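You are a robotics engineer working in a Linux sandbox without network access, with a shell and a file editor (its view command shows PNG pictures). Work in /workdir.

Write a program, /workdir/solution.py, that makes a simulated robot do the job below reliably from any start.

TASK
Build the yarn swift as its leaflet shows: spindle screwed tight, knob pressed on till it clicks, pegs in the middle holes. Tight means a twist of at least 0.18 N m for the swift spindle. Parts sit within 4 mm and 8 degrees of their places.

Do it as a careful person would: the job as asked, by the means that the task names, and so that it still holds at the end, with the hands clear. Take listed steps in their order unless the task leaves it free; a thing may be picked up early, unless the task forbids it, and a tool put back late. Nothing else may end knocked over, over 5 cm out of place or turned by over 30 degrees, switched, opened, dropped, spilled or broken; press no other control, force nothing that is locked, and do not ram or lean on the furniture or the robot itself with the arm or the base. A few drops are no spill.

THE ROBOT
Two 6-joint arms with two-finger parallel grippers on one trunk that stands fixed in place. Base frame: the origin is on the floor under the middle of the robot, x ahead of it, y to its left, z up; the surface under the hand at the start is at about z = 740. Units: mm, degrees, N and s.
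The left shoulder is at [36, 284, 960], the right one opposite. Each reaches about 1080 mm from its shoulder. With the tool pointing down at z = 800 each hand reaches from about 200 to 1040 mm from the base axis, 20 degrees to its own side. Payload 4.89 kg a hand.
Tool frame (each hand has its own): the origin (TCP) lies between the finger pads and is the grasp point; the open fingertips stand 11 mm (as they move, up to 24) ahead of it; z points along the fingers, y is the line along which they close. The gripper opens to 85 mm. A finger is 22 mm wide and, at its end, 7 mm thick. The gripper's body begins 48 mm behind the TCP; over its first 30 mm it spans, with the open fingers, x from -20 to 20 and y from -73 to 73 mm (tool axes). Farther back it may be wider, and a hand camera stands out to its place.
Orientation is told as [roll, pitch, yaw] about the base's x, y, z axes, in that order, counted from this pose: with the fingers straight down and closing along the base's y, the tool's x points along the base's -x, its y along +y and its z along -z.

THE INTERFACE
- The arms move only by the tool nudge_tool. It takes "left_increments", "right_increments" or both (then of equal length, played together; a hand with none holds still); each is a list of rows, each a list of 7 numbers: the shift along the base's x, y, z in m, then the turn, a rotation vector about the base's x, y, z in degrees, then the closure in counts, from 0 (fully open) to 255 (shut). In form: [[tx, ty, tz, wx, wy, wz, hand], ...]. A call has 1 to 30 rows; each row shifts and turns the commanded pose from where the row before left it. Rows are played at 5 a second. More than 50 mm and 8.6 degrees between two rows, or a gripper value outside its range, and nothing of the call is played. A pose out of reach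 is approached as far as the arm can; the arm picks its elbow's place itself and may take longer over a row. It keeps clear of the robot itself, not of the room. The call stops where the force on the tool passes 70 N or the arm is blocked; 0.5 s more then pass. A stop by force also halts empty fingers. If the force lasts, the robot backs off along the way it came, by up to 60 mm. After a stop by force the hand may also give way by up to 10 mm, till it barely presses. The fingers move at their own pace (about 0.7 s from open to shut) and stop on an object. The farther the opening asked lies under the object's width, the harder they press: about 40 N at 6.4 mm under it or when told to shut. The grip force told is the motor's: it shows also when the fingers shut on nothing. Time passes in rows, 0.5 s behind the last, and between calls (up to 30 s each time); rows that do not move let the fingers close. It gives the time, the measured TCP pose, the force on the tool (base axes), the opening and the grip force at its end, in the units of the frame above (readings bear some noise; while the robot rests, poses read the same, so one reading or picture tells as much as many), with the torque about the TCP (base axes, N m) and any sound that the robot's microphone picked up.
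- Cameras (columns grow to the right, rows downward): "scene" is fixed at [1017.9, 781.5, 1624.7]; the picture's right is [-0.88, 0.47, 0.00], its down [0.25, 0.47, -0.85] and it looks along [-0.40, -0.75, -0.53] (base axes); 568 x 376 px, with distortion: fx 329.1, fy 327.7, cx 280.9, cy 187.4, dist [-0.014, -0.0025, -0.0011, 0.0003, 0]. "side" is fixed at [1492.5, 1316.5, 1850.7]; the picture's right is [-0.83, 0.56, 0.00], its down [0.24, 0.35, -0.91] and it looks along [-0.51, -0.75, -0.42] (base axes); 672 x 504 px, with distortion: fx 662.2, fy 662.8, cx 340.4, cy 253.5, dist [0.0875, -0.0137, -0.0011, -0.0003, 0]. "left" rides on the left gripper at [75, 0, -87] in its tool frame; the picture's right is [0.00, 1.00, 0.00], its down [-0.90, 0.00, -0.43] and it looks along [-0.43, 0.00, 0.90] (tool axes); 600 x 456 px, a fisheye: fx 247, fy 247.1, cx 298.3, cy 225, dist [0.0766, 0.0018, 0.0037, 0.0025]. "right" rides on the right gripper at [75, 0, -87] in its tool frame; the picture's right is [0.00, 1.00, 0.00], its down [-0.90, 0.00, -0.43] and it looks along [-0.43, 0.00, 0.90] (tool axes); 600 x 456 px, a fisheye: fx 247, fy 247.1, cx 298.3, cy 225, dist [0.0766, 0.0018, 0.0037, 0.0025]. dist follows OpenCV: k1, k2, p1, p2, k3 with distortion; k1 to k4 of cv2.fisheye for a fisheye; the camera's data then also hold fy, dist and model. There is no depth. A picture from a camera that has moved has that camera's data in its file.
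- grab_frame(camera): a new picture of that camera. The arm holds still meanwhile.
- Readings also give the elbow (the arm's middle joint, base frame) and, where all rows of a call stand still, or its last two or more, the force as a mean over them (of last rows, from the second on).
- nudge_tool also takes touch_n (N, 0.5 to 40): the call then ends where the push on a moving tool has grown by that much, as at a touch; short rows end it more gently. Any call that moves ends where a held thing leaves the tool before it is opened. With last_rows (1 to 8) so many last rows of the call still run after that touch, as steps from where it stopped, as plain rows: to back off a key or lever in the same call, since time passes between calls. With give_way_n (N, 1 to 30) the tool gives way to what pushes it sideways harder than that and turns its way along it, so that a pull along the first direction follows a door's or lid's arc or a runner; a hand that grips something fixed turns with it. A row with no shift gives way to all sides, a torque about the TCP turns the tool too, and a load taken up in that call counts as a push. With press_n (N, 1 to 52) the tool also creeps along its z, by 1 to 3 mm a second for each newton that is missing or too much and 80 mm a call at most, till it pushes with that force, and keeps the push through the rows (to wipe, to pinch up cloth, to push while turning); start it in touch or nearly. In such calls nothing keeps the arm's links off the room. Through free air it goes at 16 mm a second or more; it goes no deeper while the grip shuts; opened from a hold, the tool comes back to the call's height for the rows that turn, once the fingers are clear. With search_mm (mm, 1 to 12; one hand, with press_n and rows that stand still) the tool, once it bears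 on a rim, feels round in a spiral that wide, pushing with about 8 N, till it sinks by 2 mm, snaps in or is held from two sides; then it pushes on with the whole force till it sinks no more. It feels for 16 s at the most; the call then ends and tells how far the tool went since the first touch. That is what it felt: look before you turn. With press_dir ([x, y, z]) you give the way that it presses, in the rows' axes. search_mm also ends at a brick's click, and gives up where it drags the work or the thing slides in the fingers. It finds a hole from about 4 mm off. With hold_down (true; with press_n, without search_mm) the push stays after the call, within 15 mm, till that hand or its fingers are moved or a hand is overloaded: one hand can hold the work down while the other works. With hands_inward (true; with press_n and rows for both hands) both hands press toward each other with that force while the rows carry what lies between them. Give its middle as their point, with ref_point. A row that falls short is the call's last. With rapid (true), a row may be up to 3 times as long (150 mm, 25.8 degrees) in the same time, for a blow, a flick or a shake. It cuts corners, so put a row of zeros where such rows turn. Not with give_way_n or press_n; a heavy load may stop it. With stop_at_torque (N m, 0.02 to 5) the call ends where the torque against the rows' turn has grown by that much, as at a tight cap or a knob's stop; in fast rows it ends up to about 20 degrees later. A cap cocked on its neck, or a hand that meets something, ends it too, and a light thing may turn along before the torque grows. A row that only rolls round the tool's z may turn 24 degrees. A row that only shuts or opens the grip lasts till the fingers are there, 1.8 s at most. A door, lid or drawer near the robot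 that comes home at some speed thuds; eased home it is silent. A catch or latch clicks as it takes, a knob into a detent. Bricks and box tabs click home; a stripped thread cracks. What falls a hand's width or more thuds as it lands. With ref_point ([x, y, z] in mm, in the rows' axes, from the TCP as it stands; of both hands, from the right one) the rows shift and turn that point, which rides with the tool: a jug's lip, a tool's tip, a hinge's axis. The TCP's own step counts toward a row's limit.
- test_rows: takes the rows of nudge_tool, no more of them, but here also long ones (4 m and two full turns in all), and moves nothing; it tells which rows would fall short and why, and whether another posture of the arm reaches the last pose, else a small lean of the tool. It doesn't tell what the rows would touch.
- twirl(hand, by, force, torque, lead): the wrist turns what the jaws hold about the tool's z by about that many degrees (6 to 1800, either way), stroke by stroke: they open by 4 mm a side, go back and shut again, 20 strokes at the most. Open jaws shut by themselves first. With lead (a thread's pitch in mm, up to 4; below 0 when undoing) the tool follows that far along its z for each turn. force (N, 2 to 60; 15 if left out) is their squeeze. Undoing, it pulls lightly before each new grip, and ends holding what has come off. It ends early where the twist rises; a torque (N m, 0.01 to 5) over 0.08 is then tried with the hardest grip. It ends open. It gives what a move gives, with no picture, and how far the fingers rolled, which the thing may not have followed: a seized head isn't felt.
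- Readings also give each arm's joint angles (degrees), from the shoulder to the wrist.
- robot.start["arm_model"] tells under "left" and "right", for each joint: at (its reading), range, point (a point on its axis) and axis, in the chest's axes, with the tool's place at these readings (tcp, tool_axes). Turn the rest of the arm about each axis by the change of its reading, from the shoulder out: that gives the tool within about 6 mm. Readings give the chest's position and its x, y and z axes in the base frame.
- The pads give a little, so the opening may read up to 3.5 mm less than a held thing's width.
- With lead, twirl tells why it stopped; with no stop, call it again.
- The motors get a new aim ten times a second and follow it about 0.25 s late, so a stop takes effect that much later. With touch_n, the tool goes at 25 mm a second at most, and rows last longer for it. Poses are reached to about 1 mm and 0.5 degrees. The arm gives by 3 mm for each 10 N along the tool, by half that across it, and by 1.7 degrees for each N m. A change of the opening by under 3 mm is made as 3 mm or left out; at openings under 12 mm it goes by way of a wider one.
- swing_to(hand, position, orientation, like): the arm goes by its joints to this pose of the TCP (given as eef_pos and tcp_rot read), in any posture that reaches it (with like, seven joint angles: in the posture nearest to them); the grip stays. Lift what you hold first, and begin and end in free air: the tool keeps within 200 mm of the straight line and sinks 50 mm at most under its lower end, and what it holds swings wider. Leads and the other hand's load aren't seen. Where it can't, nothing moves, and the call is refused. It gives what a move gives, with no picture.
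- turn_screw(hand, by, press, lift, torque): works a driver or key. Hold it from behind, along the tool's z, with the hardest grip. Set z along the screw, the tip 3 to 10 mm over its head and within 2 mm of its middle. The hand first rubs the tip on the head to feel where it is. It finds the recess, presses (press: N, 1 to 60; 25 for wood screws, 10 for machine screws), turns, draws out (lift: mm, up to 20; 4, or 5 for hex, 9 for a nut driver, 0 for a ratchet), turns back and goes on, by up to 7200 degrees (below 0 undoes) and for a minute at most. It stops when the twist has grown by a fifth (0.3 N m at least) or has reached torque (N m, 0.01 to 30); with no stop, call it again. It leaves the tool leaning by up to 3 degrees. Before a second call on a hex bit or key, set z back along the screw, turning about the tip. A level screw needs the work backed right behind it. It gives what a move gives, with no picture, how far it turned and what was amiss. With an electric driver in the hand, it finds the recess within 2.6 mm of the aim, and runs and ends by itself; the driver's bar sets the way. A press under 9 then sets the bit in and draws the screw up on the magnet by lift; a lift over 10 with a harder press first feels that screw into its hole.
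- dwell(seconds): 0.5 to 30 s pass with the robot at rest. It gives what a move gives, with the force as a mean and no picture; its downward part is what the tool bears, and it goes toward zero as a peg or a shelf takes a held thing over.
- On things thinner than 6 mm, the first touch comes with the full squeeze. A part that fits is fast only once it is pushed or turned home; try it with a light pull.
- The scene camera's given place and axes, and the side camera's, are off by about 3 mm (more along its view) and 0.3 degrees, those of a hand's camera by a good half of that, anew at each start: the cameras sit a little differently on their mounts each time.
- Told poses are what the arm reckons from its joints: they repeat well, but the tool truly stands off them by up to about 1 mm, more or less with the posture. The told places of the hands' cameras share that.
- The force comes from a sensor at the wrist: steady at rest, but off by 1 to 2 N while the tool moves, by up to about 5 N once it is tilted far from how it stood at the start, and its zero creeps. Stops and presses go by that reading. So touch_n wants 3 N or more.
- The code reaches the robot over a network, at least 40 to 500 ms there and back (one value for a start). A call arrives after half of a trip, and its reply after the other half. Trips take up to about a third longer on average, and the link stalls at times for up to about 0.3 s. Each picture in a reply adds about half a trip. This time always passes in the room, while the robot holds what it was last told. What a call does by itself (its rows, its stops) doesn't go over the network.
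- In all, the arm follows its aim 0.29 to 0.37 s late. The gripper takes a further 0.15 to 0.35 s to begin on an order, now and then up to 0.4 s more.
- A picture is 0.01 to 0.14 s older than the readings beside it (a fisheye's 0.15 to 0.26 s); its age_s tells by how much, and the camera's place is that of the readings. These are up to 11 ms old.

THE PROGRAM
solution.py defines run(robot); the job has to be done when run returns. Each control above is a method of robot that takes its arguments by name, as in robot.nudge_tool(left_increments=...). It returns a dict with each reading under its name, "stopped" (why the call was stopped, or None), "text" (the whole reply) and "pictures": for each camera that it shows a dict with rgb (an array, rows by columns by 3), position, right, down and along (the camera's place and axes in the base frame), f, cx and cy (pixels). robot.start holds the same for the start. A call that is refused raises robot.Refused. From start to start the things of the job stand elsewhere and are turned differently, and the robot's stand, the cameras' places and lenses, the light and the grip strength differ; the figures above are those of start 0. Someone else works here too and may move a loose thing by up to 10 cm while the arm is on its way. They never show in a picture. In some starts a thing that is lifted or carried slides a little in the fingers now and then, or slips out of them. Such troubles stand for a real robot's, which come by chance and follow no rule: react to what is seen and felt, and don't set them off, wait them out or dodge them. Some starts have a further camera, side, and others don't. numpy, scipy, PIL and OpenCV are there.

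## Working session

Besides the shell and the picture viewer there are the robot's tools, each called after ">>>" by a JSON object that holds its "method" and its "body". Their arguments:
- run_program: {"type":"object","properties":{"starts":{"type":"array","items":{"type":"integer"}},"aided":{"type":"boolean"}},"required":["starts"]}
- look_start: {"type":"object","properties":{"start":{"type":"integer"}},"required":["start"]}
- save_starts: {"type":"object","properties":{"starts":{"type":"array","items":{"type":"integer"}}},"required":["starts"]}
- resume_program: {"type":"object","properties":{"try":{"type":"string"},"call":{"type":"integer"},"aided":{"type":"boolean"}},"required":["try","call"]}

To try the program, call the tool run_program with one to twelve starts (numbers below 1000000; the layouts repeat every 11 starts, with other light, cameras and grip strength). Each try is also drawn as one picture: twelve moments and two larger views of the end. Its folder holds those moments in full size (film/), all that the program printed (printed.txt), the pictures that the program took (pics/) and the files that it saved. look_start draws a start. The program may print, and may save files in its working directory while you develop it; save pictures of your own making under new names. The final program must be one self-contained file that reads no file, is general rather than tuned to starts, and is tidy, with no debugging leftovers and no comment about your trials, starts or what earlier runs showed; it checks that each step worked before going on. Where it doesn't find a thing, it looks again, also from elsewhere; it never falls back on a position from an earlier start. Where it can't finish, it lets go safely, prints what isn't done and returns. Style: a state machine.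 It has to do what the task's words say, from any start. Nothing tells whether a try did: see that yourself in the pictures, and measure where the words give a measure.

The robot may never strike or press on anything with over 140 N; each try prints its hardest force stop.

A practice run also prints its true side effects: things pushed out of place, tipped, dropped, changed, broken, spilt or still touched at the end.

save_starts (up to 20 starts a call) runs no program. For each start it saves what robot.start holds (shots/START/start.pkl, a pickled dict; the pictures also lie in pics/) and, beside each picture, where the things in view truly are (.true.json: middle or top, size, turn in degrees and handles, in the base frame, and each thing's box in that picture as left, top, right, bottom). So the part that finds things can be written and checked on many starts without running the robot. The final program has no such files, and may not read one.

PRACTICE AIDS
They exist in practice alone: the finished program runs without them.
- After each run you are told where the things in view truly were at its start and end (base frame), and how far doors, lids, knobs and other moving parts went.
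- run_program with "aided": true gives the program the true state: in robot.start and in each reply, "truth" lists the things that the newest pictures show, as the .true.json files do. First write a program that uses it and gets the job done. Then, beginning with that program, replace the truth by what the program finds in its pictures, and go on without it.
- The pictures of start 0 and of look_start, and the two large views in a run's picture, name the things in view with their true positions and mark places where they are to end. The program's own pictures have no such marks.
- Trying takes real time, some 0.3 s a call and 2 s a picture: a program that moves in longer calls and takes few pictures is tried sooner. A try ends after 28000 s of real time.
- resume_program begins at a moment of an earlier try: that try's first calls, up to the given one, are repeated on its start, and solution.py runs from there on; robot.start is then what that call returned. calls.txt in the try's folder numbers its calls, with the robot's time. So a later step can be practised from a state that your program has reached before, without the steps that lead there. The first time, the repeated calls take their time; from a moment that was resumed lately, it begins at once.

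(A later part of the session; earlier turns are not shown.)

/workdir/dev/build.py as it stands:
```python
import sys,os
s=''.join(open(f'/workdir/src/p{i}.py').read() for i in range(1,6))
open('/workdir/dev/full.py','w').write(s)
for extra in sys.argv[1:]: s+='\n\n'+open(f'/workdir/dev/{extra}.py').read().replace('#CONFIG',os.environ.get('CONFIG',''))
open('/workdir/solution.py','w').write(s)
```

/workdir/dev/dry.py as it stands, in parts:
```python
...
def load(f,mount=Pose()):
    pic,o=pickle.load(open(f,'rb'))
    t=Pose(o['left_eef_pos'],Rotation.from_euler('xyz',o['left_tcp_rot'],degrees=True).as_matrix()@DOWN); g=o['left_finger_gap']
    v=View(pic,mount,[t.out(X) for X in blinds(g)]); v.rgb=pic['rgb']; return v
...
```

>>> {"method": "run_program", "body": {"starts": [134,135,136,137,138,139,140,141,142,143,144,145], "aided": false}}

```text
start 134: the program ran to its end; ended at 1124 s after 569 calls; force stops 0; side effects: none; picture: runs/031_start134/film.png
truly, at the start (base frame, mm): lower swift foot middle [750.0, -40.0, 750.0], turned -103.0 degrees; upper swift foot middle [831.0, 44.0, 750.0], turned -92.0 degrees; bearing washer middle [520.0, 135.0, 744.0], turned 96.0 degrees; swift arm middle [896.0, -116.0, 748.0], turned -92.0 degrees; swift arm middle [963.0, -21.0, 748.0], turned -90.0 degrees; swift peg middle [471.0, 56.0, 788.0], turned 178.0 degrees; yarn roller middle [409.0, 115.0, 762.0], turned -21.0 degrees; swift peg middle [469.0, 11.0, 788.0], turned 178.0 degrees; yarn roller middle [651.0, -66.0, 762.0], turned 64.0 degrees; swift peg middle [467.0, -34.0, 788.0], turned 178.0 degrees; yarn roller middle [539.0, -95.0, 762.0], turned -14.0 degrees; swift peg middle [465.0, -79.0, 788.0], turned 178.0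 degrees; yarn roller middle [600.0, 28.0, 762.0], turned 98.0 degrees; swift spindle middle [362.0, -209.0, 755.0], turned 171.0 degrees; swift knob middle [589.0, 143.0, 750.0], turned 101.0 degrees; yarn swift leaflet middle [632.0, -343.0, 873.0], turned -171.0 degrees
truly, at the end (base frame, mm): lower swift foot middle [729.0, 15.0, 750.0], turned -115.0 degrees; upper swift foot middle [729.0, 15.0, 750.0], turned -25.0 degrees; bearing washer middle [729.0, 15.0, 780.0], turned 93.0 degrees; swift arm middle [729.0, 15.0, 792.0], turned -71.0 degrees; swift arm middle [729.0, 15.0, 792.0], turned -161.0 degrees; swift peg middle [643.0, -14.0, 822.0], turned -161.0 degrees; yarn roller middle [643.0, -14.0, 826.0], turned -22.0 degrees; swift peg middle [813.0, 45.0, 822.0], turned -164.0 degrees; yarn roller middle [813.0, 45.0, 826.0], turned 83.0 degrees; swift peg middle [700.0, 100.0, 822.0], turned -161.0 degrees; yarn roller middle [700.0, 100.0, 826.0], turned 8.0 degrees; swift peg middle [759.0, -70.0, 822.0], turned -149.0 degrees; yarn roller middle [759.0, -69.0, 826.0], turned 98.0 degrees; swift spindle middle [729.0, 15.0, 777.0], turned 91.0 degrees; swift knob middle [729.0, 15.0, 812.0], turned 101.0 degrees; peg block middle [467.0, -39.0, 753.0], turned 178.0 degrees
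The yarn swift is built.

start 135: the program ran to its end; ended at 1222 s after 582 calls; force stops 0; side effects: none; picture: runs/031_start135/film.png
truly, at the start (base frame, mm): lower swift foot middle [681.0, 140.0, 750.0], turned -14.0 degrees; upper swift foot middle [839.0, 59.0, 750.0], turned -89.0 degrees; bearing washer middle [510.0, -36.0, 744.0], turned 154.0 degrees; swift arm middle [902.0, 48.0, 748.0], turned -93.0 degrees; swift arm middle [992.0, 31.0, 748.0], turned -86.0 degrees; swift peg middle [438.0, 114.0, 788.0], turned 180.0 degrees; yarn roller middle [594.0, 20.0, 762.0], turned 166.0 degrees; swift peg middle [438.0, 69.0, 788.0], turned 180.0 degrees; yarn roller middle [467.0, 169.0, 762.0], turned -63.0 degrees; swift peg middle [438.0, 24.0, 788.0], turned 180.0 degrees; yarn roller middle [303.0, -200.0, 762.0], turned 58.0 degrees; swift peg middle [437.0, -21.0, 788.0], turned 180.0 degrees; yarn roller middle [356.0, 191.0, 762.0], turned 106.0 degrees; swift spindle middle [591.0, -57.0, 755.0], turned 46.0 degrees; swift knob middle [522.0, 145.0, 750.0], turned 177.0 degrees; yarn swift leaflet middle [613.0, -237.0, 873.0], turned 174.0 degrees
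truly, at the end (base frame, mm): lower swift foot middle [737.0, 40.0, 750.0], turned -103.0 degrees; upper swift foot middle [737.0, 40.0, 750.0], turned -12.0 degrees; bearing washer middle [737.0, 40.0, 780.0], turned 172.0 degrees; swift arm middle [736.0, 40.0, 792.0], turned -57.0 degrees; swift arm middle [736.0, 40.0, 792.0], turned -147.0 degrees; swift peg middle [661.0, -9.0, 822.0], turned 177.0 degrees; yarn roller middle [660.0, -9.0, 826.0], turned 174.0 degrees; swift peg middle [812.0, 89.0, 822.0], turned -160.0 degrees; yarn roller middle [688.0, 116.0, 826.0], turned -53.0 degrees; swift peg middle [688.0, 116.0, 822.0], turned -172.0 degrees; yarn roller middle [784.0, -35.0, 826.0], turned 97.0 degrees; swift peg middle [785.0, -35.0, 822.0], turned -174.0 degrees; yarn roller middle [811.0, 89.0, 826.0], turned 97.0 degrees; swift spindle middle [737.0, 40.0, 777.0], turned -76.0 degrees; swift knob middle [737.0, 40.0, 812.0], turned 177.0 degrees; peg block middle [438.0, 19.0, 753.0], turned 180.0 degrees
Setback: the upper arm is no longer where it was.
The yarn swift is built.

start 136: the program ran to its end; ended at 1001 s after 511 calls; force stops 0; side effects: none; picture: runs/031_start136/film.png
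truly, at the start (base frame, mm): lower swift foot middle [671.0, 17.0, 750.0], turned 113.0 degrees; upper swift foot middle [819.0, 139.0, 750.0], turned -78.0 degrees; bearing washer middle [319.0, 193.0, 744.0], turned -125.0 degrees; swift arm middle [902.0, 51.0, 748.0], turned -87.0 degrees; swift arm middle [978.0, 2.0, 748.0], turned -85.0 degrees; swift peg middle [397.0, 199.0, 788.0], turned -159.0 degrees; yarn roller middle [531.0, 144.0, 762.0], turned -158.0 degrees; swift peg middle [413.0, 157.0, 788.0], turned -159.0 degrees; yarn roller middle [333.0, -107.0, 762.0], turned -53.0 degrees; swift peg middle [430.0, 115.0, 788.0], turned -159.0 degrees; yarn roller middle [301.0, 9.0, 762.0], turned -86.0 degrees; swift peg middle [446.0, 73.0, 788.0], turned -159.0 degrees; yarn roller middle [305.0, 68.0, 762.0], turned -178.0 degrees; swift spindle middle [409.0, -97.0, 755.0], turned -8.0 degrees; swift knob middle [680.0, 239.0, 750.0], turned -30.0 degrees; yarn swift leaflet middle [662.0, -250.0, 873.0], turned 178.0 degrees
truly, at the end (base frame, mm): lower swift foot middle [674.0, 12.0, 750.0], turned 113.0 degrees; upper swift foot middle [673.0, 12.0, 750.0], turned -157.0 degrees; swift arm middle [674.0, 12.0, 792.0], turned -111.0 degrees; swift arm middle [674.0, 12.0, 792.0], turned -21.0 degrees; swift peg middle [758.0, -20.0, 822.0], turned -168.0 degrees; yarn roller middle [758.0, -19.0, 826.0], turned -157.0 degrees; swift peg middle [706.0, 96.0, 822.0], turned -161.0 degrees; yarn roller middle [706.0, 97.0, 826.0], turned -25.0 degrees; swift peg middle [589.0, 45.0, 822.0], turned -149.0 degrees; yarn roller middle [641.0, -71.0, 826.0], turned -70.0 degrees; swift peg middle [642.0, -72.0, 822.0], turned -160.0 degrees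; yarn roller middle [589.0, 45.0, 826.0], turned -173.0 degrees; swift spindle middle [674.0, 12.0, 777.0], turned -54.0 degrees; swift knob middle [674.0, 12.0, 812.0], turned -44.0 degrees; peg block middle [431.0, 110.0, 753.0], turned -159.0 degrees
The yarn swift is built.

start 137: the program ran to its end; ended at 2394 s after 950 calls; force stops 0; side effects: none; picture: runs/031_start137/film.png
truly, at the start (base frame, mm): lower swift foot middle [656.0, -21.0, 750.0], turned 135.0 degrees; upper swift foot middle [805.0, 60.0, 750.0], turned 90.0 degrees; bearing washer middle [668.0, 119.0, 744.0], turned 142.0 degrees; swift arm middle [870.0, 26.0, 748.0], turned -95.0 degrees; swift arm middle [976.0, 72.0, 748.0], turned -82.0 degrees; swift peg middle [449.0, 102.0, 788.0], turned -160.0 degrees; yarn roller middle [352.0, 59.0, 762.0], turned -107.0 degrees; swift peg middle [464.0, 59.0, 788.0], turned -160.0 degrees; yarn roller middle [361.0, -11.0, 762.0], turned -160.0 degrees; swift peg middle [479.0, 17.0, 788.0], turned -160.0 degrees; yarn roller middle [365.0, -136.0, 762.0], turned -23.0 degrees; swift peg middle [494.0, -25.0, 788.0], turned -160.0 degrees; yarn roller middle [436.0, 180.0, 762.0], turned 40.0 degrees; swift spindle middle [472.0, -157.0, 755.0], turned 153.0 degrees; swift knob middle [609.0, 174.0, 750.0], turned -99.0 degrees; yarn swift leaflet middle [786.0, -287.0, 873.0], turned -170.0 degrees
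truly, at the end (base frame, mm): lower swift foot middle [654.0, -26.0, 750.0], turned 152.0 degrees; upper swift foot middle [654.0, -26.0, 750.0], turned 62.0 degrees; bearing washer middle [654.0, -25.0, 780.0], turned 131.0 degrees; swift arm middle [655.0, -26.0, 792.0], turned -73.0 degrees; swift arm middle [399.0, 3.0, 766.0], turned -128.0 degrees; swift peg middle [447.0, 102.0, 788.0], turned -129.0 degrees; yarn roller middle [348.0, 62.0, 754.0], turned -165.0 degrees; swift peg middle [450.0, 73.0, 807.0], turned -156.0 degrees; yarn roller middle [400.0, -53.0, 762.0], turned 170.0 degrees; swift peg middle [680.0, -112.0, 822.0], turned -152.0 degrees; yarn roller middle [365.0, -136.0, 762.0], turned -23.0 degrees; swift peg middle [341.0, -69.0, 785.0], turned -127.0 degrees; yarn roller middle [436.0, 180.0, 762.0], turned 40.0 degrees; swift spindle middle [654.0, -26.0, 778.0], turned 94.0 degrees; swift knob middle [485.0, -120.0, 753.0], turned 166.0 degrees; peg block middle [480.0, 12.0, 753.0], turned -160.0 degrees
Setback: the swift is not seen where it stood.
Setback: the peg does not keep still.
Setback: the swift is not seen where it stood.
Setback: the swift is not seen where it stood.
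Setback: the swift is not seen where it stood.
Setback: the swift is not seen where it stood.
Setback: the swift is not seen where it stood.
Setback: the swift is not seen where it stood.
Setback: the swift is not seen where it stood.
Setback: the swift is not seen where it stood.
Setback: the swift is not seen where it stood.
Setback: the swift is not seen where it stood.
Setback: the swift is not seen where it stood.
Setback: the swift is not seen where it stood.
Not done: the peg is not fitted; the roller is not fitted; the knob has not clicked.

start 138: the program ran to its end; ended at 953 s after 595 calls; force stops 0; side effects: none; picture: runs/031_start138/film.png
truly, at the start (base frame, mm): lower swift foot middle [654.0, -147.0, 750.0], turned -76.0 degrees; upper swift foot middle [813.0, -141.0, 750.0], turned 79.0 degrees; bearing washer middle [599.0, 22.0, 744.0], turned 99.0 degrees; swift arm middle [921.0, -29.0, 748.0], turned -81.0 degrees; swift arm middle [1056.0, -51.0, 748.0], turned -92.0 degrees; swift peg middle [500.0, 27.0, 788.0], turned -180.0 degrees; yarn roller middle [575.0, -159.0, 762.0], turned -69.0 degrees; swift peg middle [500.0, -18.0, 788.0], turned 180.0 degrees; yarn roller middle [652.0, 85.0, 762.0], turned 165.0 degrees; swift peg middle [500.0, -63.0, 788.0], turned -180.0 degrees; yarn roller middle [436.0, 82.0, 762.0], turned 10.0 degrees; swift peg middle [500.0, -108.0, 788.0], turned -180.0 degrees; yarn roller middle [736.0, 42.0, 762.0], turned 166.0 degrees; swift spindle middle [402.0, -208.0, 755.0], turned -164.0 degrees; swift knob middle [389.0, -25.0, 750.0], turned -177.0 degrees; yarn swift leaflet middle [632.0, -399.0, 873.0], turned -175.0 degrees
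truly, at the end (base frame, mm): lower swift foot middle [665.0, -106.0, 750.0], turned -119.0 degrees; upper swift foot middle [666.0, -106.0, 750.0], turned 151.0 degrees; bearing washer middle [665.0, -106.0, 780.0], turned 98.0 degrees; swift arm middle [665.0, -106.0, 792.0], turned -74.0 degrees; swift arm middle [665.0, -106.0, 792.0], turned -164.0 degrees; swift peg middle [690.0, -192.0, 822.0], turned 180.0 degrees; yarn roller middle [751.0, -82.0, 826.0], turned -53.0 degrees; swift peg middle [752.0, -82.0, 822.0], turned -178.0 degrees; yarn roller middle [641.0, -19.0, 826.0], turned 157.0 degrees; swift peg middle [578.0, -130.0, 822.0], turned 169.0 degrees; yarn roller middle [689.0, -192.0, 826.0], turned -6.0 degrees; swift peg middle [641.0, -19.0, 822.0], turned -164.0 degrees; yarn roller middle [578.0, -130.0, 826.0], turned 157.0 degrees; swift spindle middle [665.0, -106.0, 777.0], turned 83.0 degrees; swift knob middle [665.0, -106.0, 812.0], turned -163.0 degrees; peg block middle [500.0, -68.0, 753.0], turned 180.0 degrees
The yarn swift is built.

start 139: the program ran to its end; ended at 1171 s after 655 calls; force stops 0; side effects: none; picture: runs/031_start139/film.png
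truly, at the start (base frame, mm): lower swift foot middle [766.0, -135.0, 750.0], turned 90.0 degrees; upper swift foot middle [840.0, -141.0, 750.0], turned -87.0 degrees; bearing washer middle [340.0, -240.0, 744.0], turned -149.0 degrees; swift arm middle [898.0, -137.0, 748.0], turned -93.0 degrees; swift arm middle [964.0, -128.0, 748.0], turned -97.0 degrees; swift peg middle [451.0, -102.0, 788.0], turned -174.0 degrees; yarn roller middle [382.0, -133.0, 762.0], turned -172.0 degrees; swift peg middle [456.0, -147.0, 788.0], turned -174.0 degrees; yarn roller middle [610.0, -87.0, 762.0], turned -107.0 degrees; swift peg middle [460.0, -192.0, 788.0], turned -174.0 degrees; yarn roller middle [683.0, -47.0, 762.0], turned -101.0 degrees; swift peg middle [465.0, -237.0, 788.0], turned -174.0 degrees; yarn roller middle [614.0, -172.0, 762.0], turned 95.0 degrees; swift spindle middle [654.0, -221.0, 755.0], turned -130.0 degrees; swift knob middle [510.0, -6.0, 750.0], turned -17.0 degrees; yarn swift leaflet middle [606.0, -442.0, 873.0], turned -178.0 degrees
truly, at the end (base frame, mm): lower swift foot middle [696.0, -36.0, 750.0], turned 47.0 degrees; upper swift foot middle [696.0, -36.0, 750.0], turned -43.0 degrees; bearing washer middle [696.0, -36.0, 780.0], turned -119.0 degrees; swift arm middle [696.0, -35.0, 792.0], turned -88.0 degrees; swift arm middle [696.0, -36.0, 792.0], turned 2.0 degrees; swift peg middle [606.0, -38.0, 822.0], turned -154.0 degrees; yarn roller middle [699.0, -125.0, 826.0], turned -162.0 degrees; swift peg middle [699.0, -125.0, 822.0], turned -159.0 degrees; yarn roller middle [694.0, 56.0, 826.0], turned -76.0 degrees; swift peg middle [694.0, 55.0, 822.0], turned -142.0 degrees; yarn roller middle [606.0, -37.0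, 826.0], turned -82.0 degrees; swift peg middle [786.0, -33.0, 822.0], turned -144.0 degrees; yarn roller middle [786.0, -34.0, 826.0], turned 112.0 degrees; swift spindle middle [696.0, -36.0, 777.0], turned 58.0 degrees; swift knob middle [696.0, -36.0, 812.0], turned -17.0 degrees; peg block middle [461.0, -197.0, 753.0], turned -174.0 degrees
Setback: the roller is no longer where it was.
The yarn swift is built.

start 140: the program ran to its end; ended at 1199 s after 593 calls; force stops 0; side effects: none; picture: runs/031_start140/film.png
truly, at the start (base frame, mm): lower swift foot middle [725.0, -15.0, 750.0], turned 86.0 degrees; upper swift foot middle [804.0, 18.0, 750.0], turned -101.0 degrees; bearing washer middle [565.0, -112.0, 744.0], turned 42.0 degrees; swift arm middle [885.0, 2.0, 748.0], turned -88.0 degrees; swift arm middle [978.0, 42.0, 748.0], turned -92.0 degrees; swift peg middle [462.0, 31.0, 788.0], turned 175.0 degrees; yarn roller middle [626.0, 8.0, 762.0], turned -39.0 degrees; swift peg middle [458.0, -14.0, 788.0], turned 175.0 degrees; yarn roller middle [562.0, 28.0, 762.0], turned 178.0 degrees; swift peg middle [454.0, -59.0, 788.0], turned 175.0 degrees; yarn roller middle [496.0, 137.0, 762.0], turned 22.0 degrees; swift peg middle [450.0, -104.0, 788.0], turned 175.0 degrees; yarn roller middle [362.0, 17.0, 762.0], turned -57.0 degrees; swift spindle middle [372.0, -132.0, 755.0], turned 161.0 degrees; swift knob middle [543.0, 194.0, 750.0], turned 57.0 degrees; yarn swift leaflet middle [742.0, -257.0, 873.0], turned 179.0 degrees
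truly, at the end (base frame, mm): lower swift foot middle [737.0, 100.0, 750.0], turned 56.0 degrees; upper swift foot middle [737.0, 100.0, 750.0], turned -34.0 degrees; bearing washer middle [737.0, 100.0, 780.0], turned 56.0 degrees; swift arm middle [737.0, 100.0, 792.0], turned -78.0 degrees; swift arm middle [737.0, 100.0, 792.0], turned -168.0 degrees; swift peg middle [824.0, 118.0, 822.0], turned -168.0 degrees; yarn roller middle [718.0, 188.0, 826.0], turned -23.0 degrees; swift peg middle [648.0, 81.0, 822.0], turned -163.0 degrees; yarn roller middle [824.0, 117.0, 826.0], turned -172.0 degrees; swift peg middle [718.0, 188.0, 822.0], turned -153.0 degrees; yarn roller middle [754.0, 12.0, 826.0], turned 21.0 degrees; swift peg middle [755.0, 12.0, 822.0], turned -170.0 degrees; yarn roller middle [647.0, 81.0, 826.0], turned -38.0 degrees; swift spindle middle [737.0, 100.0, 777.0], turned -76.0 degrees; swift knob middle [737.0, 100.0, 812.0], turned 57.0 degrees; peg block middle [454.0, -64.0, 753.0], turned 175.0 degrees
Setback: the hand did not get there: stopped in row 7 (left hand): the held thing left the tool; the commanded pose is now the measured one.
Setback: the upper arm is not seen where it lay.
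The yarn swift is built.

start 141: the program ran to its end; ended at 1221 s after 703 calls; force stops 0; side effects: none; picture: runs/031_start141/film.png
truly, at the start (base frame, mm): lower swift foot middle [620.0, 16.0, 750.0], turned 159.0 degrees; upper swift foot middle [801.0, -16.0, 750.0], turned -103.0 degrees; bearing washer middle [621.0, -110.0, 744.0], turned -176.0 degrees; swift arm middle [893.0, -29.0, 748.0], turned -86.0 degrees; swift arm middle [974.0, 16.0, 748.0], turned -100.0 degrees; swift peg middle [454.0, 51.0, 788.0], turned 175.0 degrees; yarn roller middle [336.0, -210.0, 762.0], turned -177.0 degrees; swift peg middle [451.0, 6.0, 788.0], turned 175.0 degrees; yarn roller middle [367.0, -4.0, 762.0], turned -146.0 degrees; swift peg middle [447.0, -39.0, 788.0], turned 175.0 degrees; yarn roller middle [475.0, 126.0, 762.0], turned 142.0 degrees; swift peg middle [443.0, -84.0, 788.0], turned 175.0 degrees; yarn roller middle [330.0, 69.0, 762.0], turned 1.0 degrees; swift spindle middle [560.0, -170.0, 755.0], turned -15.0 degrees; swift knob middle [550.0, 136.0, 750.0], turned 70.0 degrees; yarn swift leaflet middle [673.0, -352.0, 873.0], turned 178.0 degrees
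truly, at the end (base frame, mm): lower swift foot middle [617.0, -17.0, 750.0], turned 137.0 degrees; upper swift foot middle [617.0, -17.0, 750.0], turned -133.0 degrees; bearing washer middle [617.0, -17.0, 780.0], turned -176.0 degrees; swift arm middle [617.0, -17.0, 792.0], turned -89.0 degrees; swift arm middle [617.0, -17.0, 792.0], turned -179.0 degrees; swift peg middle [527.0, -18.0, 822.0], turned -164.0 degrees; yarn roller middle [527.0, -19.0, 826.0], turned -167.0 degrees; swift peg middle [619.0, -107.0, 822.0], turned 169.0 degrees; yarn roller middle [619.0, -106.0, 826.0], turned -127.0 degrees; swift peg middle [615.0, 73.0, 822.0], turned -169.0 degrees; yarn roller middle [707.0, -16.0, 826.0], turned 142.0 degrees; swift peg middle [707.0, -16.0, 822.0], turned -167.0 degrees; yarn roller middle [615.0, 73.0, 826.0], turned 7.0 degrees; swift spindle middle [617.0, -17.0, 777.0], turned 162.0 degrees; swift knob middle [617.0, -17.0, 812.0], turned 49.0 degrees; peg block middle [446.0, -44.0, 753.0], turned 175.0 degrees
Setback: the knob is not seen where it lay.
Setback: the peg is not seen in its place.
Setback: the peg is not seen where it lay.
Setback: the peg is not seen in its place.
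The yarn swift is built.

start 142: the program ran to its end; ended at 997 s after 552 calls; force stops 0; side effects: none; picture: runs/031_start142/film.png
truly, at the start (base frame, mm): lower swift foot middle [728.0, -62.0, 750.0], turned 26.0 degrees; upper swift foot middle [897.0, 12.0, 750.0], turned -91.0 degrees; bearing washer middle [771.0, 64.0, 744.0], turned -19.0 degrees; swift arm middle [949.0, 65.0, 748.0], turned -88.0 degrees; swift arm middle [1006.0, 73.0, 748.0], turned -89.0 degrees; swift peg middle [477.0, 170.0, 788.0], turned -175.0 degrees; yarn roller middle [366.0, -80.0, 762.0], turned 93.0 degrees; swift peg middle [481.0, 126.0, 788.0], turned -175.0 degrees; yarn roller middle [581.0, 49.0, 762.0], turned 45.0 degrees; swift peg middle [485.0, 81.0, 788.0], turned -175.0 degrees; yarn roller middle [367.0, 112.0, 762.0], turned -16.0 degrees; swift peg middle [489.0, 36.0, 788.0], turned -175.0 degrees; yarn roller middle [556.0, -104.0, 762.0], turned 31.0 degrees; swift spindle middle [437.0, -137.0, 755.0], turned -36.0 degrees; swift knob middle [638.0, 186.0, 750.0], turned -95.0 degrees; yarn swift leaflet middle [785.0, -268.0, 873.0], turned -173.0 degrees
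truly, at the end (base frame, mm): lower swift foot middle [713.0, 2.0, 750.0], turned 1.0 degrees; upper swift foot middle [713.0, 2.0, 750.0], turned -89.0 degrees; bearing washer middle [712.0, 2.0, 780.0], turned -20.0 degrees; swift arm middle [713.0, 2.0, 792.0], turned -134.0 degrees; swift arm middle [713.0, 2.0, 792.0], turned -44.0 degrees; swift peg middle [774.0, 67.0, 822.0], turned -172.0 degrees; yarn roller middle [650.0, -63.0, 826.0], turned 109.0 degrees; swift peg middle [647.0, 64.0, 822.0], turned -175.0 degrees; yarn roller middle [647.0, 64.0, 826.0], turned 51.0 degrees; swift peg middle [778.0, -60.0, 822.0], turned -160.0 degrees; yarn roller middle [774.0, 67.0, 826.0], turned -9.0 degrees; swift peg middle [650.0, -64.0, 822.0], turned -173.0 degrees; yarn roller middle [778.0, -59.0, 826.0], turned 37.0 degrees; swift spindle middle [713.0, 2.0, 777.0], turned 25.0 degrees; swift knob middle [713.0, 2.0, 812.0], turned -110.0 degrees; peg block middle [485.0, 76.0, 753.0], turned -175.0 degrees
Setback: the upper arm is not seen where it lay.
The yarn swift is built.

start 143: the program ran to its end; ended at 1016 s after 600 calls; force stops 0; side effects: none; picture: runs/031_start143/film.png
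truly, at the start (base frame, mm): lower swift foot middle [703.0, -40.0, 750.0], turned 167.0 degrees; upper swift foot middle [779.0, -172.0, 750.0], turned 23.0 degrees; bearing washer middle [681.0, 42.0, 744.0], turned 103.0 degrees; swift arm middle [948.0, -43.0, 748.0], turned -89.0 degrees; swift arm middle [1050.0, -77.0, 748.0], turned -89.0 degrees; swift peg middle [524.0, -20.0, 788.0], turned -179.0 degrees; yarn roller middle [597.0, -144.0, 762.0], turned -145.0 degrees; swift peg middle [525.0, -65.0, 788.0], turned -179.0 degrees; yarn roller middle [607.0, -209.0, 762.0], turned -23.0 degrees; swift peg middle [525.0, -110.0, 788.0], turned -179.0 degrees; yarn roller middle [354.0, -18.0, 762.0], turned -67.0 degrees; swift peg middle [526.0, -155.0, 788.0], turned -179.0 degrees; yarn roller middle [413.0, -154.0, 762.0], turned -66.0 degrees; swift spindle middle [403.0, -243.0, 755.0], turned -25.0 degrees; swift knob middle [523.0, 67.0, 750.0], turned 121.0 degrees; yarn swift leaflet middle [668.0, -400.0, 873.0], turned -172.0 degrees
truly, at the end (base frame, mm): lower swift foot middle [707.0, -39.0, 750.0], turned 152.0 degrees; upper swift foot middle [707.0, -39.0, 750.0], turned 63.0 degrees; bearing washer middle [706.0, -39.0, 780.0], turned 104.0 degrees; swift arm middle [707.0, -39.0, 792.0], turned -69.0 degrees; swift arm middle [707.0, -38.0, 792.0], turned -159.0 degrees; swift peg middle [622.0, -70.0, 822.0], turned -152.0 degrees; yarn roller middle [791.0, -7.0, 826.0], turned -127.0 degrees; swift peg middle [675.0, 46.0, 822.0], turned -166.0 degrees; yarn roller middle [675.0, 46.0, 826.0], turned -8.0 degrees; swift peg middle [791.0, -7.0, 822.0], turned -162.0 degrees; yarn roller middle [621.0, -70.0, 826.0],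 turned -52.0 degrees; swift peg middle [738.0, -123.0, 822.0], turned -162.0 degrees; yarn roller middle [737.0, -122.0, 826.0], turned -51.0 degrees; swift spindle middle [707.0, -39.0, 777.0], turned -7.0 degrees; swift knob middle [707.0, -39.0, 812.0], turned 121.0 degrees; peg block middle [525.0, -115.0, 753.0], turned -179.0 degrees
The yarn swift is built.

start 144: the program ran to its end; ended at 949 s after 572 calls; force stops 0; side effects: none; picture: runs/031_start144/film.png
truly, at the start (base frame, mm): lower swift foot middle [665.0, 112.0, 750.0], turned 107.0 degrees; upper swift foot middle [830.0, 85.0, 750.0], turned 77.0 degrees; bearing washer middle [753.0, 154.0, 744.0], turned -76.0 degrees; swift arm middle [946.0, 32.0, 748.0], turned -91.0 degrees; swift arm middle [1028.0, 53.0, 748.0], turned -101.0 degrees; swift peg middle [517.0, 101.0, 788.0], turned -176.0 degrees; yarn roller middle [696.0, -80.0, 762.0], turned 60.0 degrees; swift peg middle [520.0, 57.0, 788.0], turned -176.0 degrees; yarn roller middle [621.0, -50.0, 762.0], turned 159.0 degrees; swift peg middle [522.0, 12.0, 788.0], turned -176.0 degrees; yarn roller middle [751.0, -55.0, 762.0], turned -92.0 degrees; swift peg middle [525.0, -33.0, 788.0], turned -176.0 degrees; yarn roller middle [452.0, 102.0, 762.0], turned -27.0 degrees; swift spindle middle [453.0, -127.0, 755.0], turned 167.0 degrees; swift knob middle [522.0, 164.0, 750.0], turned 140.0 degrees; yarn swift leaflet middle [822.0, -264.0, 873.0], turned 179.0 degrees
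truly, at the end (base frame, mm): lower swift foot middle [684.0, 92.0, 750.0], turned 88.0 degrees; upper swift foot middle [684.0, 92.0, 750.0], turned -2.0 degrees; bearing washer middle [684.0, 92.0, 780.0], turned -77.0 degrees; swift arm middle [684.0, 93.0, 792.0], turned -48.0 degrees; swift arm middle [684.0, 93.0, 792.0], turned -138.0 degrees; swift peg middle [743.0, 25.0, 822.0], turned -176.0 degrees; yarn roller middle [624.0, 161.0, 826.0], turned 75.0 degrees; swift peg middle [750.0, 153.0, 822.0], turned -163.0 degrees; yarn roller middle [617.0, 33.0, 826.0], turned 158.0 degrees; swift peg middle [624.0, 160.0, 822.0], turned -155.0 degrees; yarn roller middle [743.0, 25.0, 826.0], turned -65.0 degrees; swift peg middle [617.0, 33.0, 822.0], turned -161.0 degrees; yarn roller middle [750.0, 153.0, 826.0], turned -23.0 degrees; swift spindle middle [684.0, 92.0, 777.0], turned 96.0 degrees; swift knob middle [684.0, 92.0, 812.0], turned 139.0 degrees; peg block middle [523.0, 7.0, 753.0], turned -176.0 degrees
Setback: the hand did not get hold of the spindle.
The yarn swift is built.

start 145: the program ran to its end; ended at 1084 s after 605 calls; force stops 0; side effects: none; picture: runs/031_start145/film.png
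truly, at the start (base frame, mm): lower swift foot middle [750.0, -40.0, 750.0], turned -103.0 degrees; upper swift foot middle [831.0, 44.0, 750.0], turned -92.0 degrees; bearing washer middle [520.0, 135.0, 744.0], turned 96.0 degrees; swift arm middle [896.0, -116.0, 748.0], turned -92.0 degrees; swift arm middle [963.0, -21.0, 748.0], turned -90.0 degrees; swift peg middle [471.0, 56.0, 788.0], turned 178.0 degrees; yarn roller middle [409.0, 115.0, 762.0], turned -21.0 degrees; swift peg middle [469.0, 11.0, 788.0], turned 178.0 degrees; yarn roller middle [651.0, -66.0, 762.0], turned 64.0 degrees; swift peg middle [467.0, -34.0, 788.0], turned 178.0 degrees; yarn roller middle [539.0, -95.0, 762.0], turned -14.0 degrees; swift peg middle [465.0, -79.0, 788.0], turned 178.0 degrees; yarn roller middle [600.0, 28.0, 762.0], turned 98.0 degrees; swift spindle middle [362.0, -209.0, 755.0], turned 171.0 degrees; swift knob middle [589.0, 143.0, 750.0], turned 101.0 degrees; yarn swift leaflet middle [632.0, -343.0, 873.0], turned -171.0 degrees
truly, at the end (base frame, mm): lower swift foot middle [672.0, -35.0, 750.0], turned -89.0 degrees; upper swift foot middle [672.0, -35.0, 750.0], turned -179.0 degrees; bearing washer middle [672.0, -34.0, 780.0], turned 82.0 degrees; swift arm middle [672.0, -35.0, 792.0], turned -133.0 degrees; swift arm middle [672.0, -35.0, 792.0], turned -42.0 degrees; swift peg middle [739.0, -96.0, 822.0], turned 170.0 degrees; yarn roller middle [733.0, 31.0, 826.0], turned -20.0 degrees; swift peg middle [610.0, -101.0, 822.0], turned 171.0 degrees; yarn roller middle [605.0, 26.0, 826.0], turned 83.0 degrees; swift peg middle [734.0, 30.0, 822.0], turned -162.0 degrees; yarn roller middle [610.0, -101.0, 826.0], turned -9.0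 degrees; swift peg middle [605.0, 26.0, 822.0], turned -158.0 degrees; yarn roller middle [739.0, -95.0, 826.0], turned 83.0 degrees; swift spindle middle [672.0, -35.0, 777.0], turned 92.0 degrees; swift knob middle [672.0, -35.0, 812.0], turned 86.0 degrees; peg block middle [467.0, -39.0, 753.0], turned 178.0 degrees
Setback: the upper foot is not to be seen.
The yarn swift is built.
```

View /workdir/runs/031_start137/film.png

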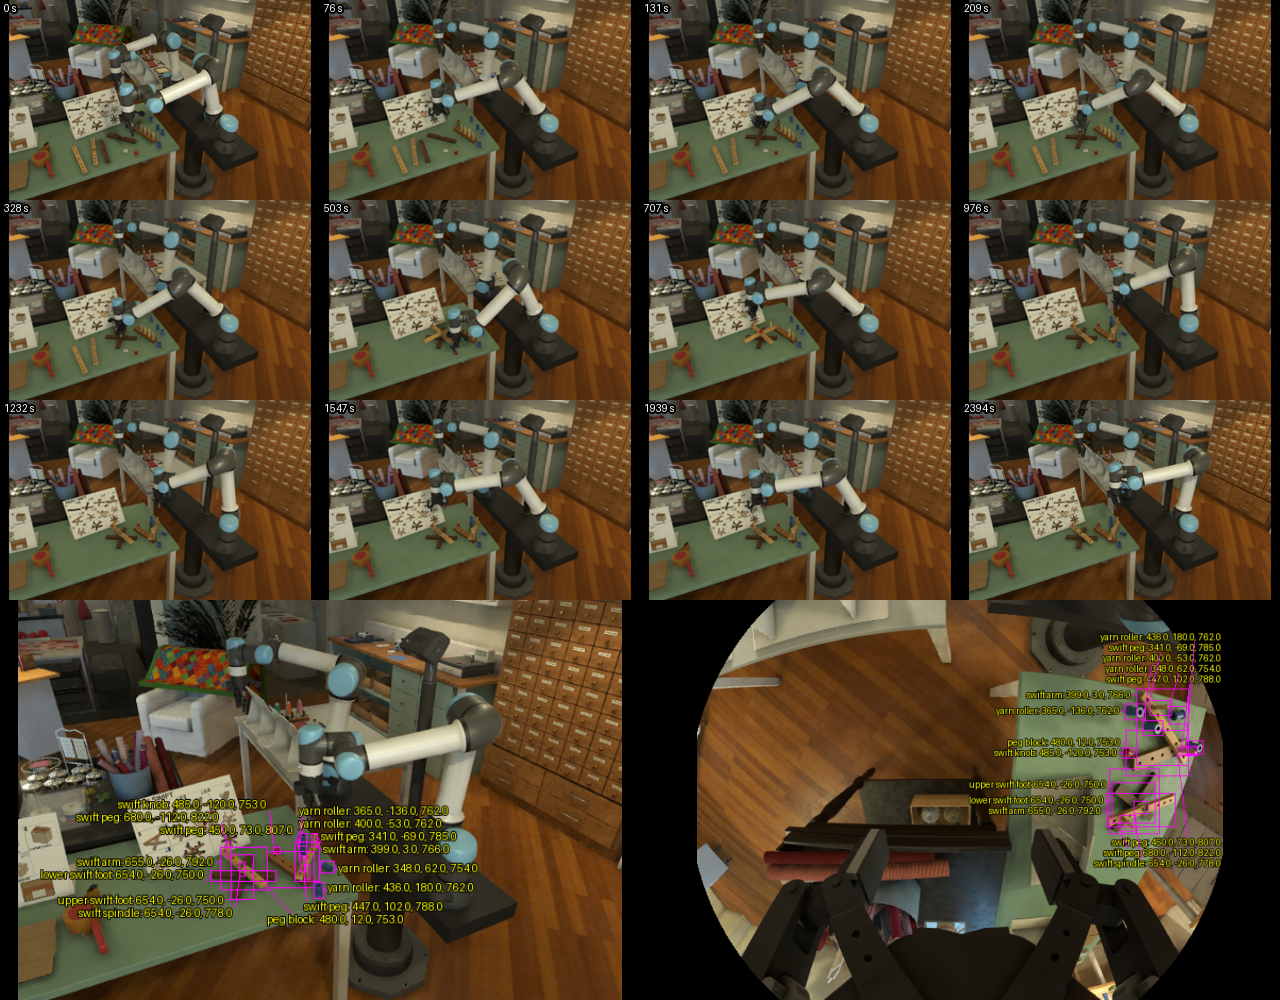

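```bash
cd /workdir; cp solution.py /tmp/sol_031.py; cp -r src src_031; ls runs/031_start137 ; ls runs/031_start137/pics | grep png | tr '\n' ' ' | cut -c1-1500; echo; grep grab runs/031_start137/calls.txt | awk '{printf "%s:%s ",$1,$2}' | cut -c1-1800; cat runs/031_start137/pics/$(ls runs/031_start137/pics | grep left.json | sed -n 5p)
```

```text
calls.txt
film
film.png
pics
printed.txt
solution.py
000_left.png 000_right.png 000_scene.png 000_side.png 007_left.png 011_left.png 014_left.png 018_left.png 021_left.png 025_left.png 029_left.png 033_left.png 038_left.png 042_left.png 047_left.png 056_left.png 060_left.png 067_left.png 072_left.png 077_left.png 087_left.png 091_left.png 099_left.png 1002_left.png 1005_left.png 1008_left.png 1011_left.png 1015_left.png 104_left.png 108_left.png 116_left.png 120_left.png 126_left.png 131_left.png 137_left.png 149_left.png 153_left.png 162_left.png 166_left.png 222_left.png 226_left.png 231_left.png 238_left.png 241_left.png 249_left.png 253_left.png 258_left.png 270_left.png 275_left.png 282_left.png 286_left.png 291_left.png 300_left.png 305_left.png 313_left.png 317_left.png 322_left.png 331_left.png 334_left.png 343_left.png 347_left.png 357_left.png 361_left.png 368_left.png 371_left.png 380_left.png 384_left.png 389_left.png 395_left.png 399_left.png 407_left.png 416_left.png 425_left.png 432_left.png 438_left.png 442_left.png 451_left.png 455_left.png 461_left.png 465_left.png 472_left.png 475_left.png 478_left.png 490_left.png 493_left.png 503_left.png 510_left.png 513_left.png 516_left.png 519_left.png 522_left.png 525_left.png 529_left.png 532_left.png 535_left.png 538_left.png 541_left.png 544_left.png 549_left.png 553_left.png 556_left.png 559_left.png 562_left.png 565_left.png 568_left.png 572_left.png 575_left.png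 578_left.png 581_left.png 584_left.png 587_left.png 592_left.png 596_left.png 599_left.png 602_left.pn

6:8.6 9:11.9 12:15.3 15:18.6 18:21.7 21:24.8 24:45.6 27:51.3 31:60.5 34:77.4 38:84.1 46:93.3 49:96.8 55:104.3 59:109.6 63:115.9 72:126.1 75:132.1 82:142.2 86:148.1 90:154.2 97:162.4 100:165.9 106:173.5 110:178.7 115:190.6 126:202.8 129:210.5 137:224.8 141:232.6 189:352.6 193:358.2 197:366.6 204:375.5 207:383.6 214:394.2 218:399.5 222:407.7 234:420.8 238:430.2 245:441.0 249:447.0 253:453.1 262:463.1 266:476.8 274:489.0 278:494.9 282:504.0 291:514.2 294:521.6 302:532.1 306:536.8 316:551.2 320:557.4 326:564.8 329:570.3 338:582.1 342:587.4 346:593.4 352:600.5 356:611.2 364:620.6 372:647.8 380:675.2 387:700.7 392:708.3 396:713.4 405:726.3 409:732.3 415:739.6 418:747.8 425:757.5 428:765.9 431:768.6 442:803.5 445:806.5 454:850.0 461:861.2 464:864.4 467:867.6 470:870.7 473:873.8 476:876.9 479:910.2 482:916.9 485:923.5 488:930.2 491:936.9 494:943.6 498:979.7 502:986.5 505:989.9 508:993.4 511:996.6 514:999.6 517:1002.7 520:1038.4 523:1045.1 526:1051.8 529:1058.5 532:1065.2 535:1071.9 539:1108.0 543:1115.6 546:1119.2 549:1122.5 552:1125.5 555:1128.6 558:1131.7 561:1166.0 564:1172.7 567:1179.4 570:1186.0 573:1192.7 576:1199.4 580:1235.5 584:1244.5 587:1248.0 590:1251.3 593:1254.4 596:1257.5 599:1260.5 602:1293.3 605:1300.1 608:1306.7 611:1313.4 614:1320.1 617:1326.7 621:1362.9 625:1369.3 628:1372.6 631:1375.8 634:1378.9 637:1381.9 640:1385.0 643:1420.7 646:1427.4 649:1434.1 652:1440.8 655:1447.4 658:1454.1 662:1490.2 666:1498.2 669:1501.5 672:1504.8 675:1507.8 678:1510.9 681:1513.9 684:1548.2 687:1554.9 690:1561.6 693:1568.3 696:1575.0 699:1581.6 703:1617.7 707:1626.6 710:1631.7 713:1635.0 716:1638.2 719:1641.2 722:1644.3 725:1677.0 728:1683.7 731:1690.3 734:1697.0 737:1703.8 740:1710.5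 744:1746.8 748:1753.4 751:1756.7 754:1759.9 757:1763.0 760:1766.0 763:1769.2 766:1804.9 769:1811
{"position": [754.2, -68.7, 1108.1], "right": [0.0012, 1.0, 0.0004], "down": [0.6387, -0.001, 0.7695], "along": [0.7695, -0.0007, -0.6387], "f": 247.0, "cx": 298.3, "cy": 225.0, "fy": 247.1, "dist": [0.0766, 0.0018, 0.0037, 0.0025], "model": "fisheye", "age_s": 0.248}
```

```bash
cd /workdir && python3 - <<'E'
import cv2,numpy as np,json
ims=[]
for n in (425,432,438,442,451,455,461,465,472,475,478,490,493,503,510):
    im=cv2.imread(f'runs/031_start137/pics/{n:03d}_left.png')[40:400,110:490]
    j=json.load(open(f'runs/031_start137/pics/{n:03d}_left.json')); print(n,j['position'],j['along'])
    im=np.clip(im*1.25,0,255).astype(np.uint8); cv2.putText(im,str(n),(5,20),0,.7,(0,255,255),2); ims.append(im)
cv2.imwrite('/tmp/a.png',np.vstack([np.hstack(ims[i:i+5]) for i in (0,5,10)]))
E
sed -n 426,456p runs/031_start137/calls.txt | tr '\n' ';'
```

```text
425 [621.0, -56.2, 970.9] [0.3128, -0.3035, -0.9]
432 [623.2, -57.4, 948.2] [0.306, -0.3038, -0.9022]
438 [623.0, -57.5, 995.6] [0.3063, -0.3058, -0.9015]
442 [601.2, 30.1, 955.2] [0.2954, -0.3095, -0.9038]
451 [424.2, 100.9, 980.7] [0.298, -0.3069, -0.9038]
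455 [409.8, 115.2, 947.4] [0.3015, -0.3048, -0.9034]
461 [409.9, 114.7, 911.9] [0.3015, -0.305, -0.9034]
465 [686.0, 55.1, 973.1] [0.3013, -0.3052, -0.9034]
472 [686.0, 54.5, 971.8] [0.303, -0.3049, -0.9029]
475 [417.1, 109.2, 945.8] [0.2296, -0.2413, -0.9429]
478 [418.5, 107.7, 950.1] [0.2397, -0.2429, -0.94]
490 [417.9, 105.6, 947.9] [0.2401, -0.259, -0.9356]
493 [438.3, 85.3, 967.6] [0.0255, -0.024, -0.9994]
503 [436.6, 86.8, 964.6] [0.0273, -0.0188, -0.9994]
510 [401.1, 195.2, 1147.8] [0.2122, -0.3704, -0.9043]
426 764.8 s nudge_tool;427 765.8 s nudge_tool;428 765.9 s grab_frame;429 767.6 s nudge_tool;430 768.5 s nudge_tool;431 768.6 s grab_frame;432 770.2 s nudge_tool;433 771.2 s nudge_tool;434 772.2 s nudge_tool;435 773.9 s nudge_tool;436 775.2 s nudge_tool;437 782.7 s nudge_tool;438 783.9 s nudge_tool;439 801.3 s nudge_tool;440 802.4 s nudge_tool;441 803.4 s nudge_tool;442 803.5 s grab_frame;443 805.5 s nudge_tool;444 806.5 s nudge_tool;445 806.5 s grab_frame;446 808.1 s nudge_tool;447 810.6 s nudge_tool;448 811.9 s nudge_tool;449 829.2 s nudge_tool;450 830.4 s nudge_tool;451 847.8 s nudge_tool;452 848.9 s nudge_tool;453 849.9 s nudge_tool;454 850.0 s grab_frame;455 852.5 s nudge_tool;456 854.1 s nudge_tool;
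```

View /tmp/a.png

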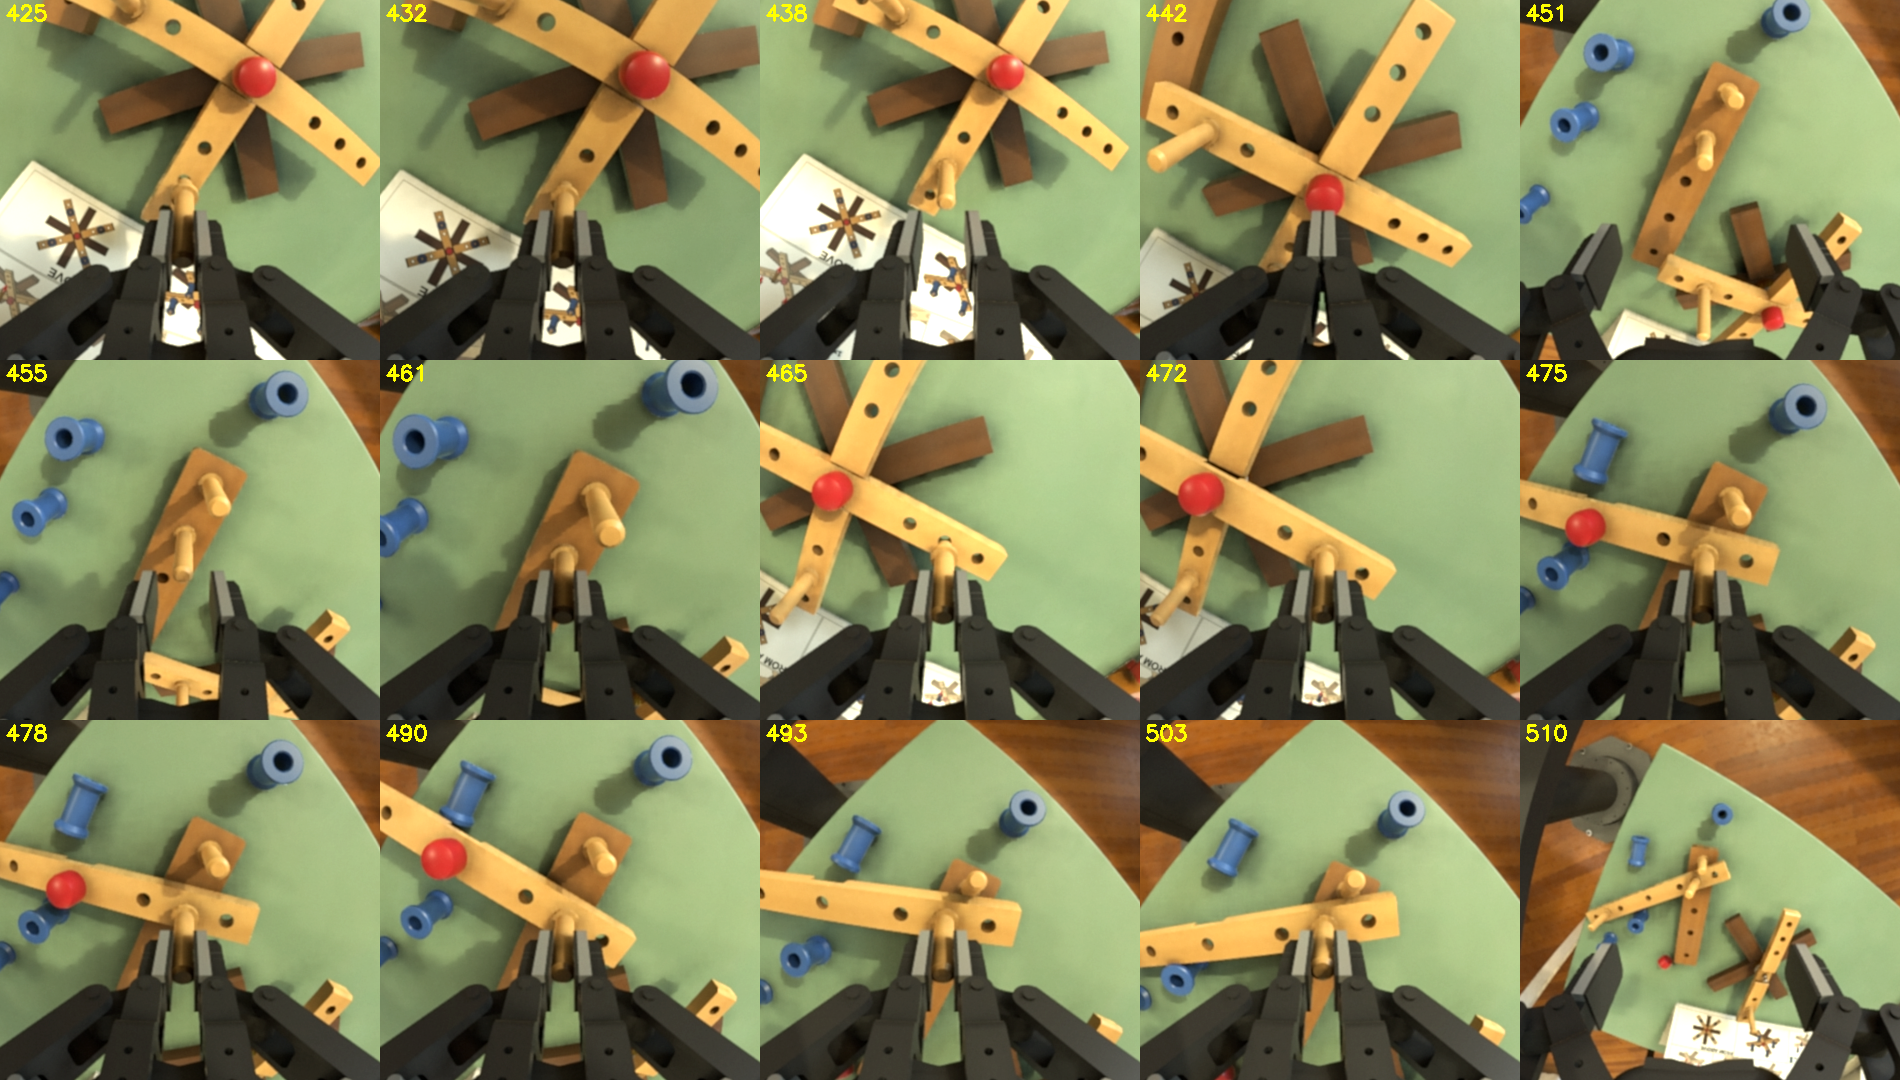

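```bash
cd /workdir && python3 dev/build.py dbg
```

```text
(no output)
```

>>> {"method": "run_program", "body": {"starts": [137], "aided": true}}

```text
start 137: the program ran to its end; ended at 948 s after 550 calls; force stops 0; side effects: none; picture: runs/032_start137/film.png
truly, at the start (base frame, mm): lower swift foot middle [656.0, -21.0, 750.0], turned 135.0 degrees; upper swift foot middle [805.0, 60.0, 750.0], turned 90.0 degrees; bearing washer middle [668.0, 119.0, 744.0], turned 142.0 degrees; swift arm middle [870.0, 26.0, 748.0], turned -95.0 degrees; swift arm middle [976.0, 72.0, 748.0], turned -82.0 degrees; swift peg middle [449.0, 102.0, 788.0], turned -160.0 degrees; yarn roller middle [352.0, 59.0, 762.0], turned -107.0 degrees; swift peg middle [464.0, 59.0, 788.0], turned -160.0 degrees; yarn roller middle [361.0, -11.0, 762.0], turned -160.0 degrees; swift peg middle [479.0, 17.0, 788.0], turned -160.0 degrees; yarn roller middle [365.0, -136.0, 762.0], turned -23.0 degrees; swift peg middle [494.0, -25.0, 788.0], turned -160.0 degrees; yarn roller middle [436.0, 180.0, 762.0], turned 40.0 degrees; swift spindle middle [472.0, -157.0, 755.0], turned 153.0 degrees; swift knob middle [609.0, 174.0, 750.0], turned -99.0 degrees; yarn swift leaflet middle [786.0, -287.0, 873.0], turned -170.0 degrees
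truly, at the end (base frame, mm): lower swift foot middle [654.0, -28.0, 750.0], turned 152.0 degrees; upper swift foot middle [654.0, -28.0, 750.0], turned 62.0 degrees; bearing washer middle [654.0, -28.0, 780.0], turned 126.0 degrees; swift arm middle [654.0, -28.0, 792.0], turned -75.0 degrees; swift arm middle [654.0, -28.0, 792.0], turned -165.0 degrees; swift peg middle [631.0, 59.0, 822.0], turned -160.0 degrees; yarn roller middle [567.0, -53.0, 826.0], turned -94.0 degrees; swift peg middle [741.0, -4.0, 822.0], turned -146.0 degrees; yarn roller middle [676.0, -114.0, 826.0], turned -144.0 degrees; swift peg middle [676.0, -115.0, 822.0], turned -162.0 degrees; yarn roller middle [741.0, -4.0, 826.0], turned 17.0 degrees; swift peg middle [567.0, -52.0, 822.0], turned 168.0 degrees; yarn roller middle [630.0, 60.0, 826.0], turned 41.0 degrees; swift spindle middle [654.0, -28.0, 777.0], turned 86.0 degrees; swift knob middle [654.0, -28.0, 812.0], turned -116.0 degrees; peg block middle [480.0, 12.0, 753.0], turned -160.0 degrees
The yarn swift is built.
```

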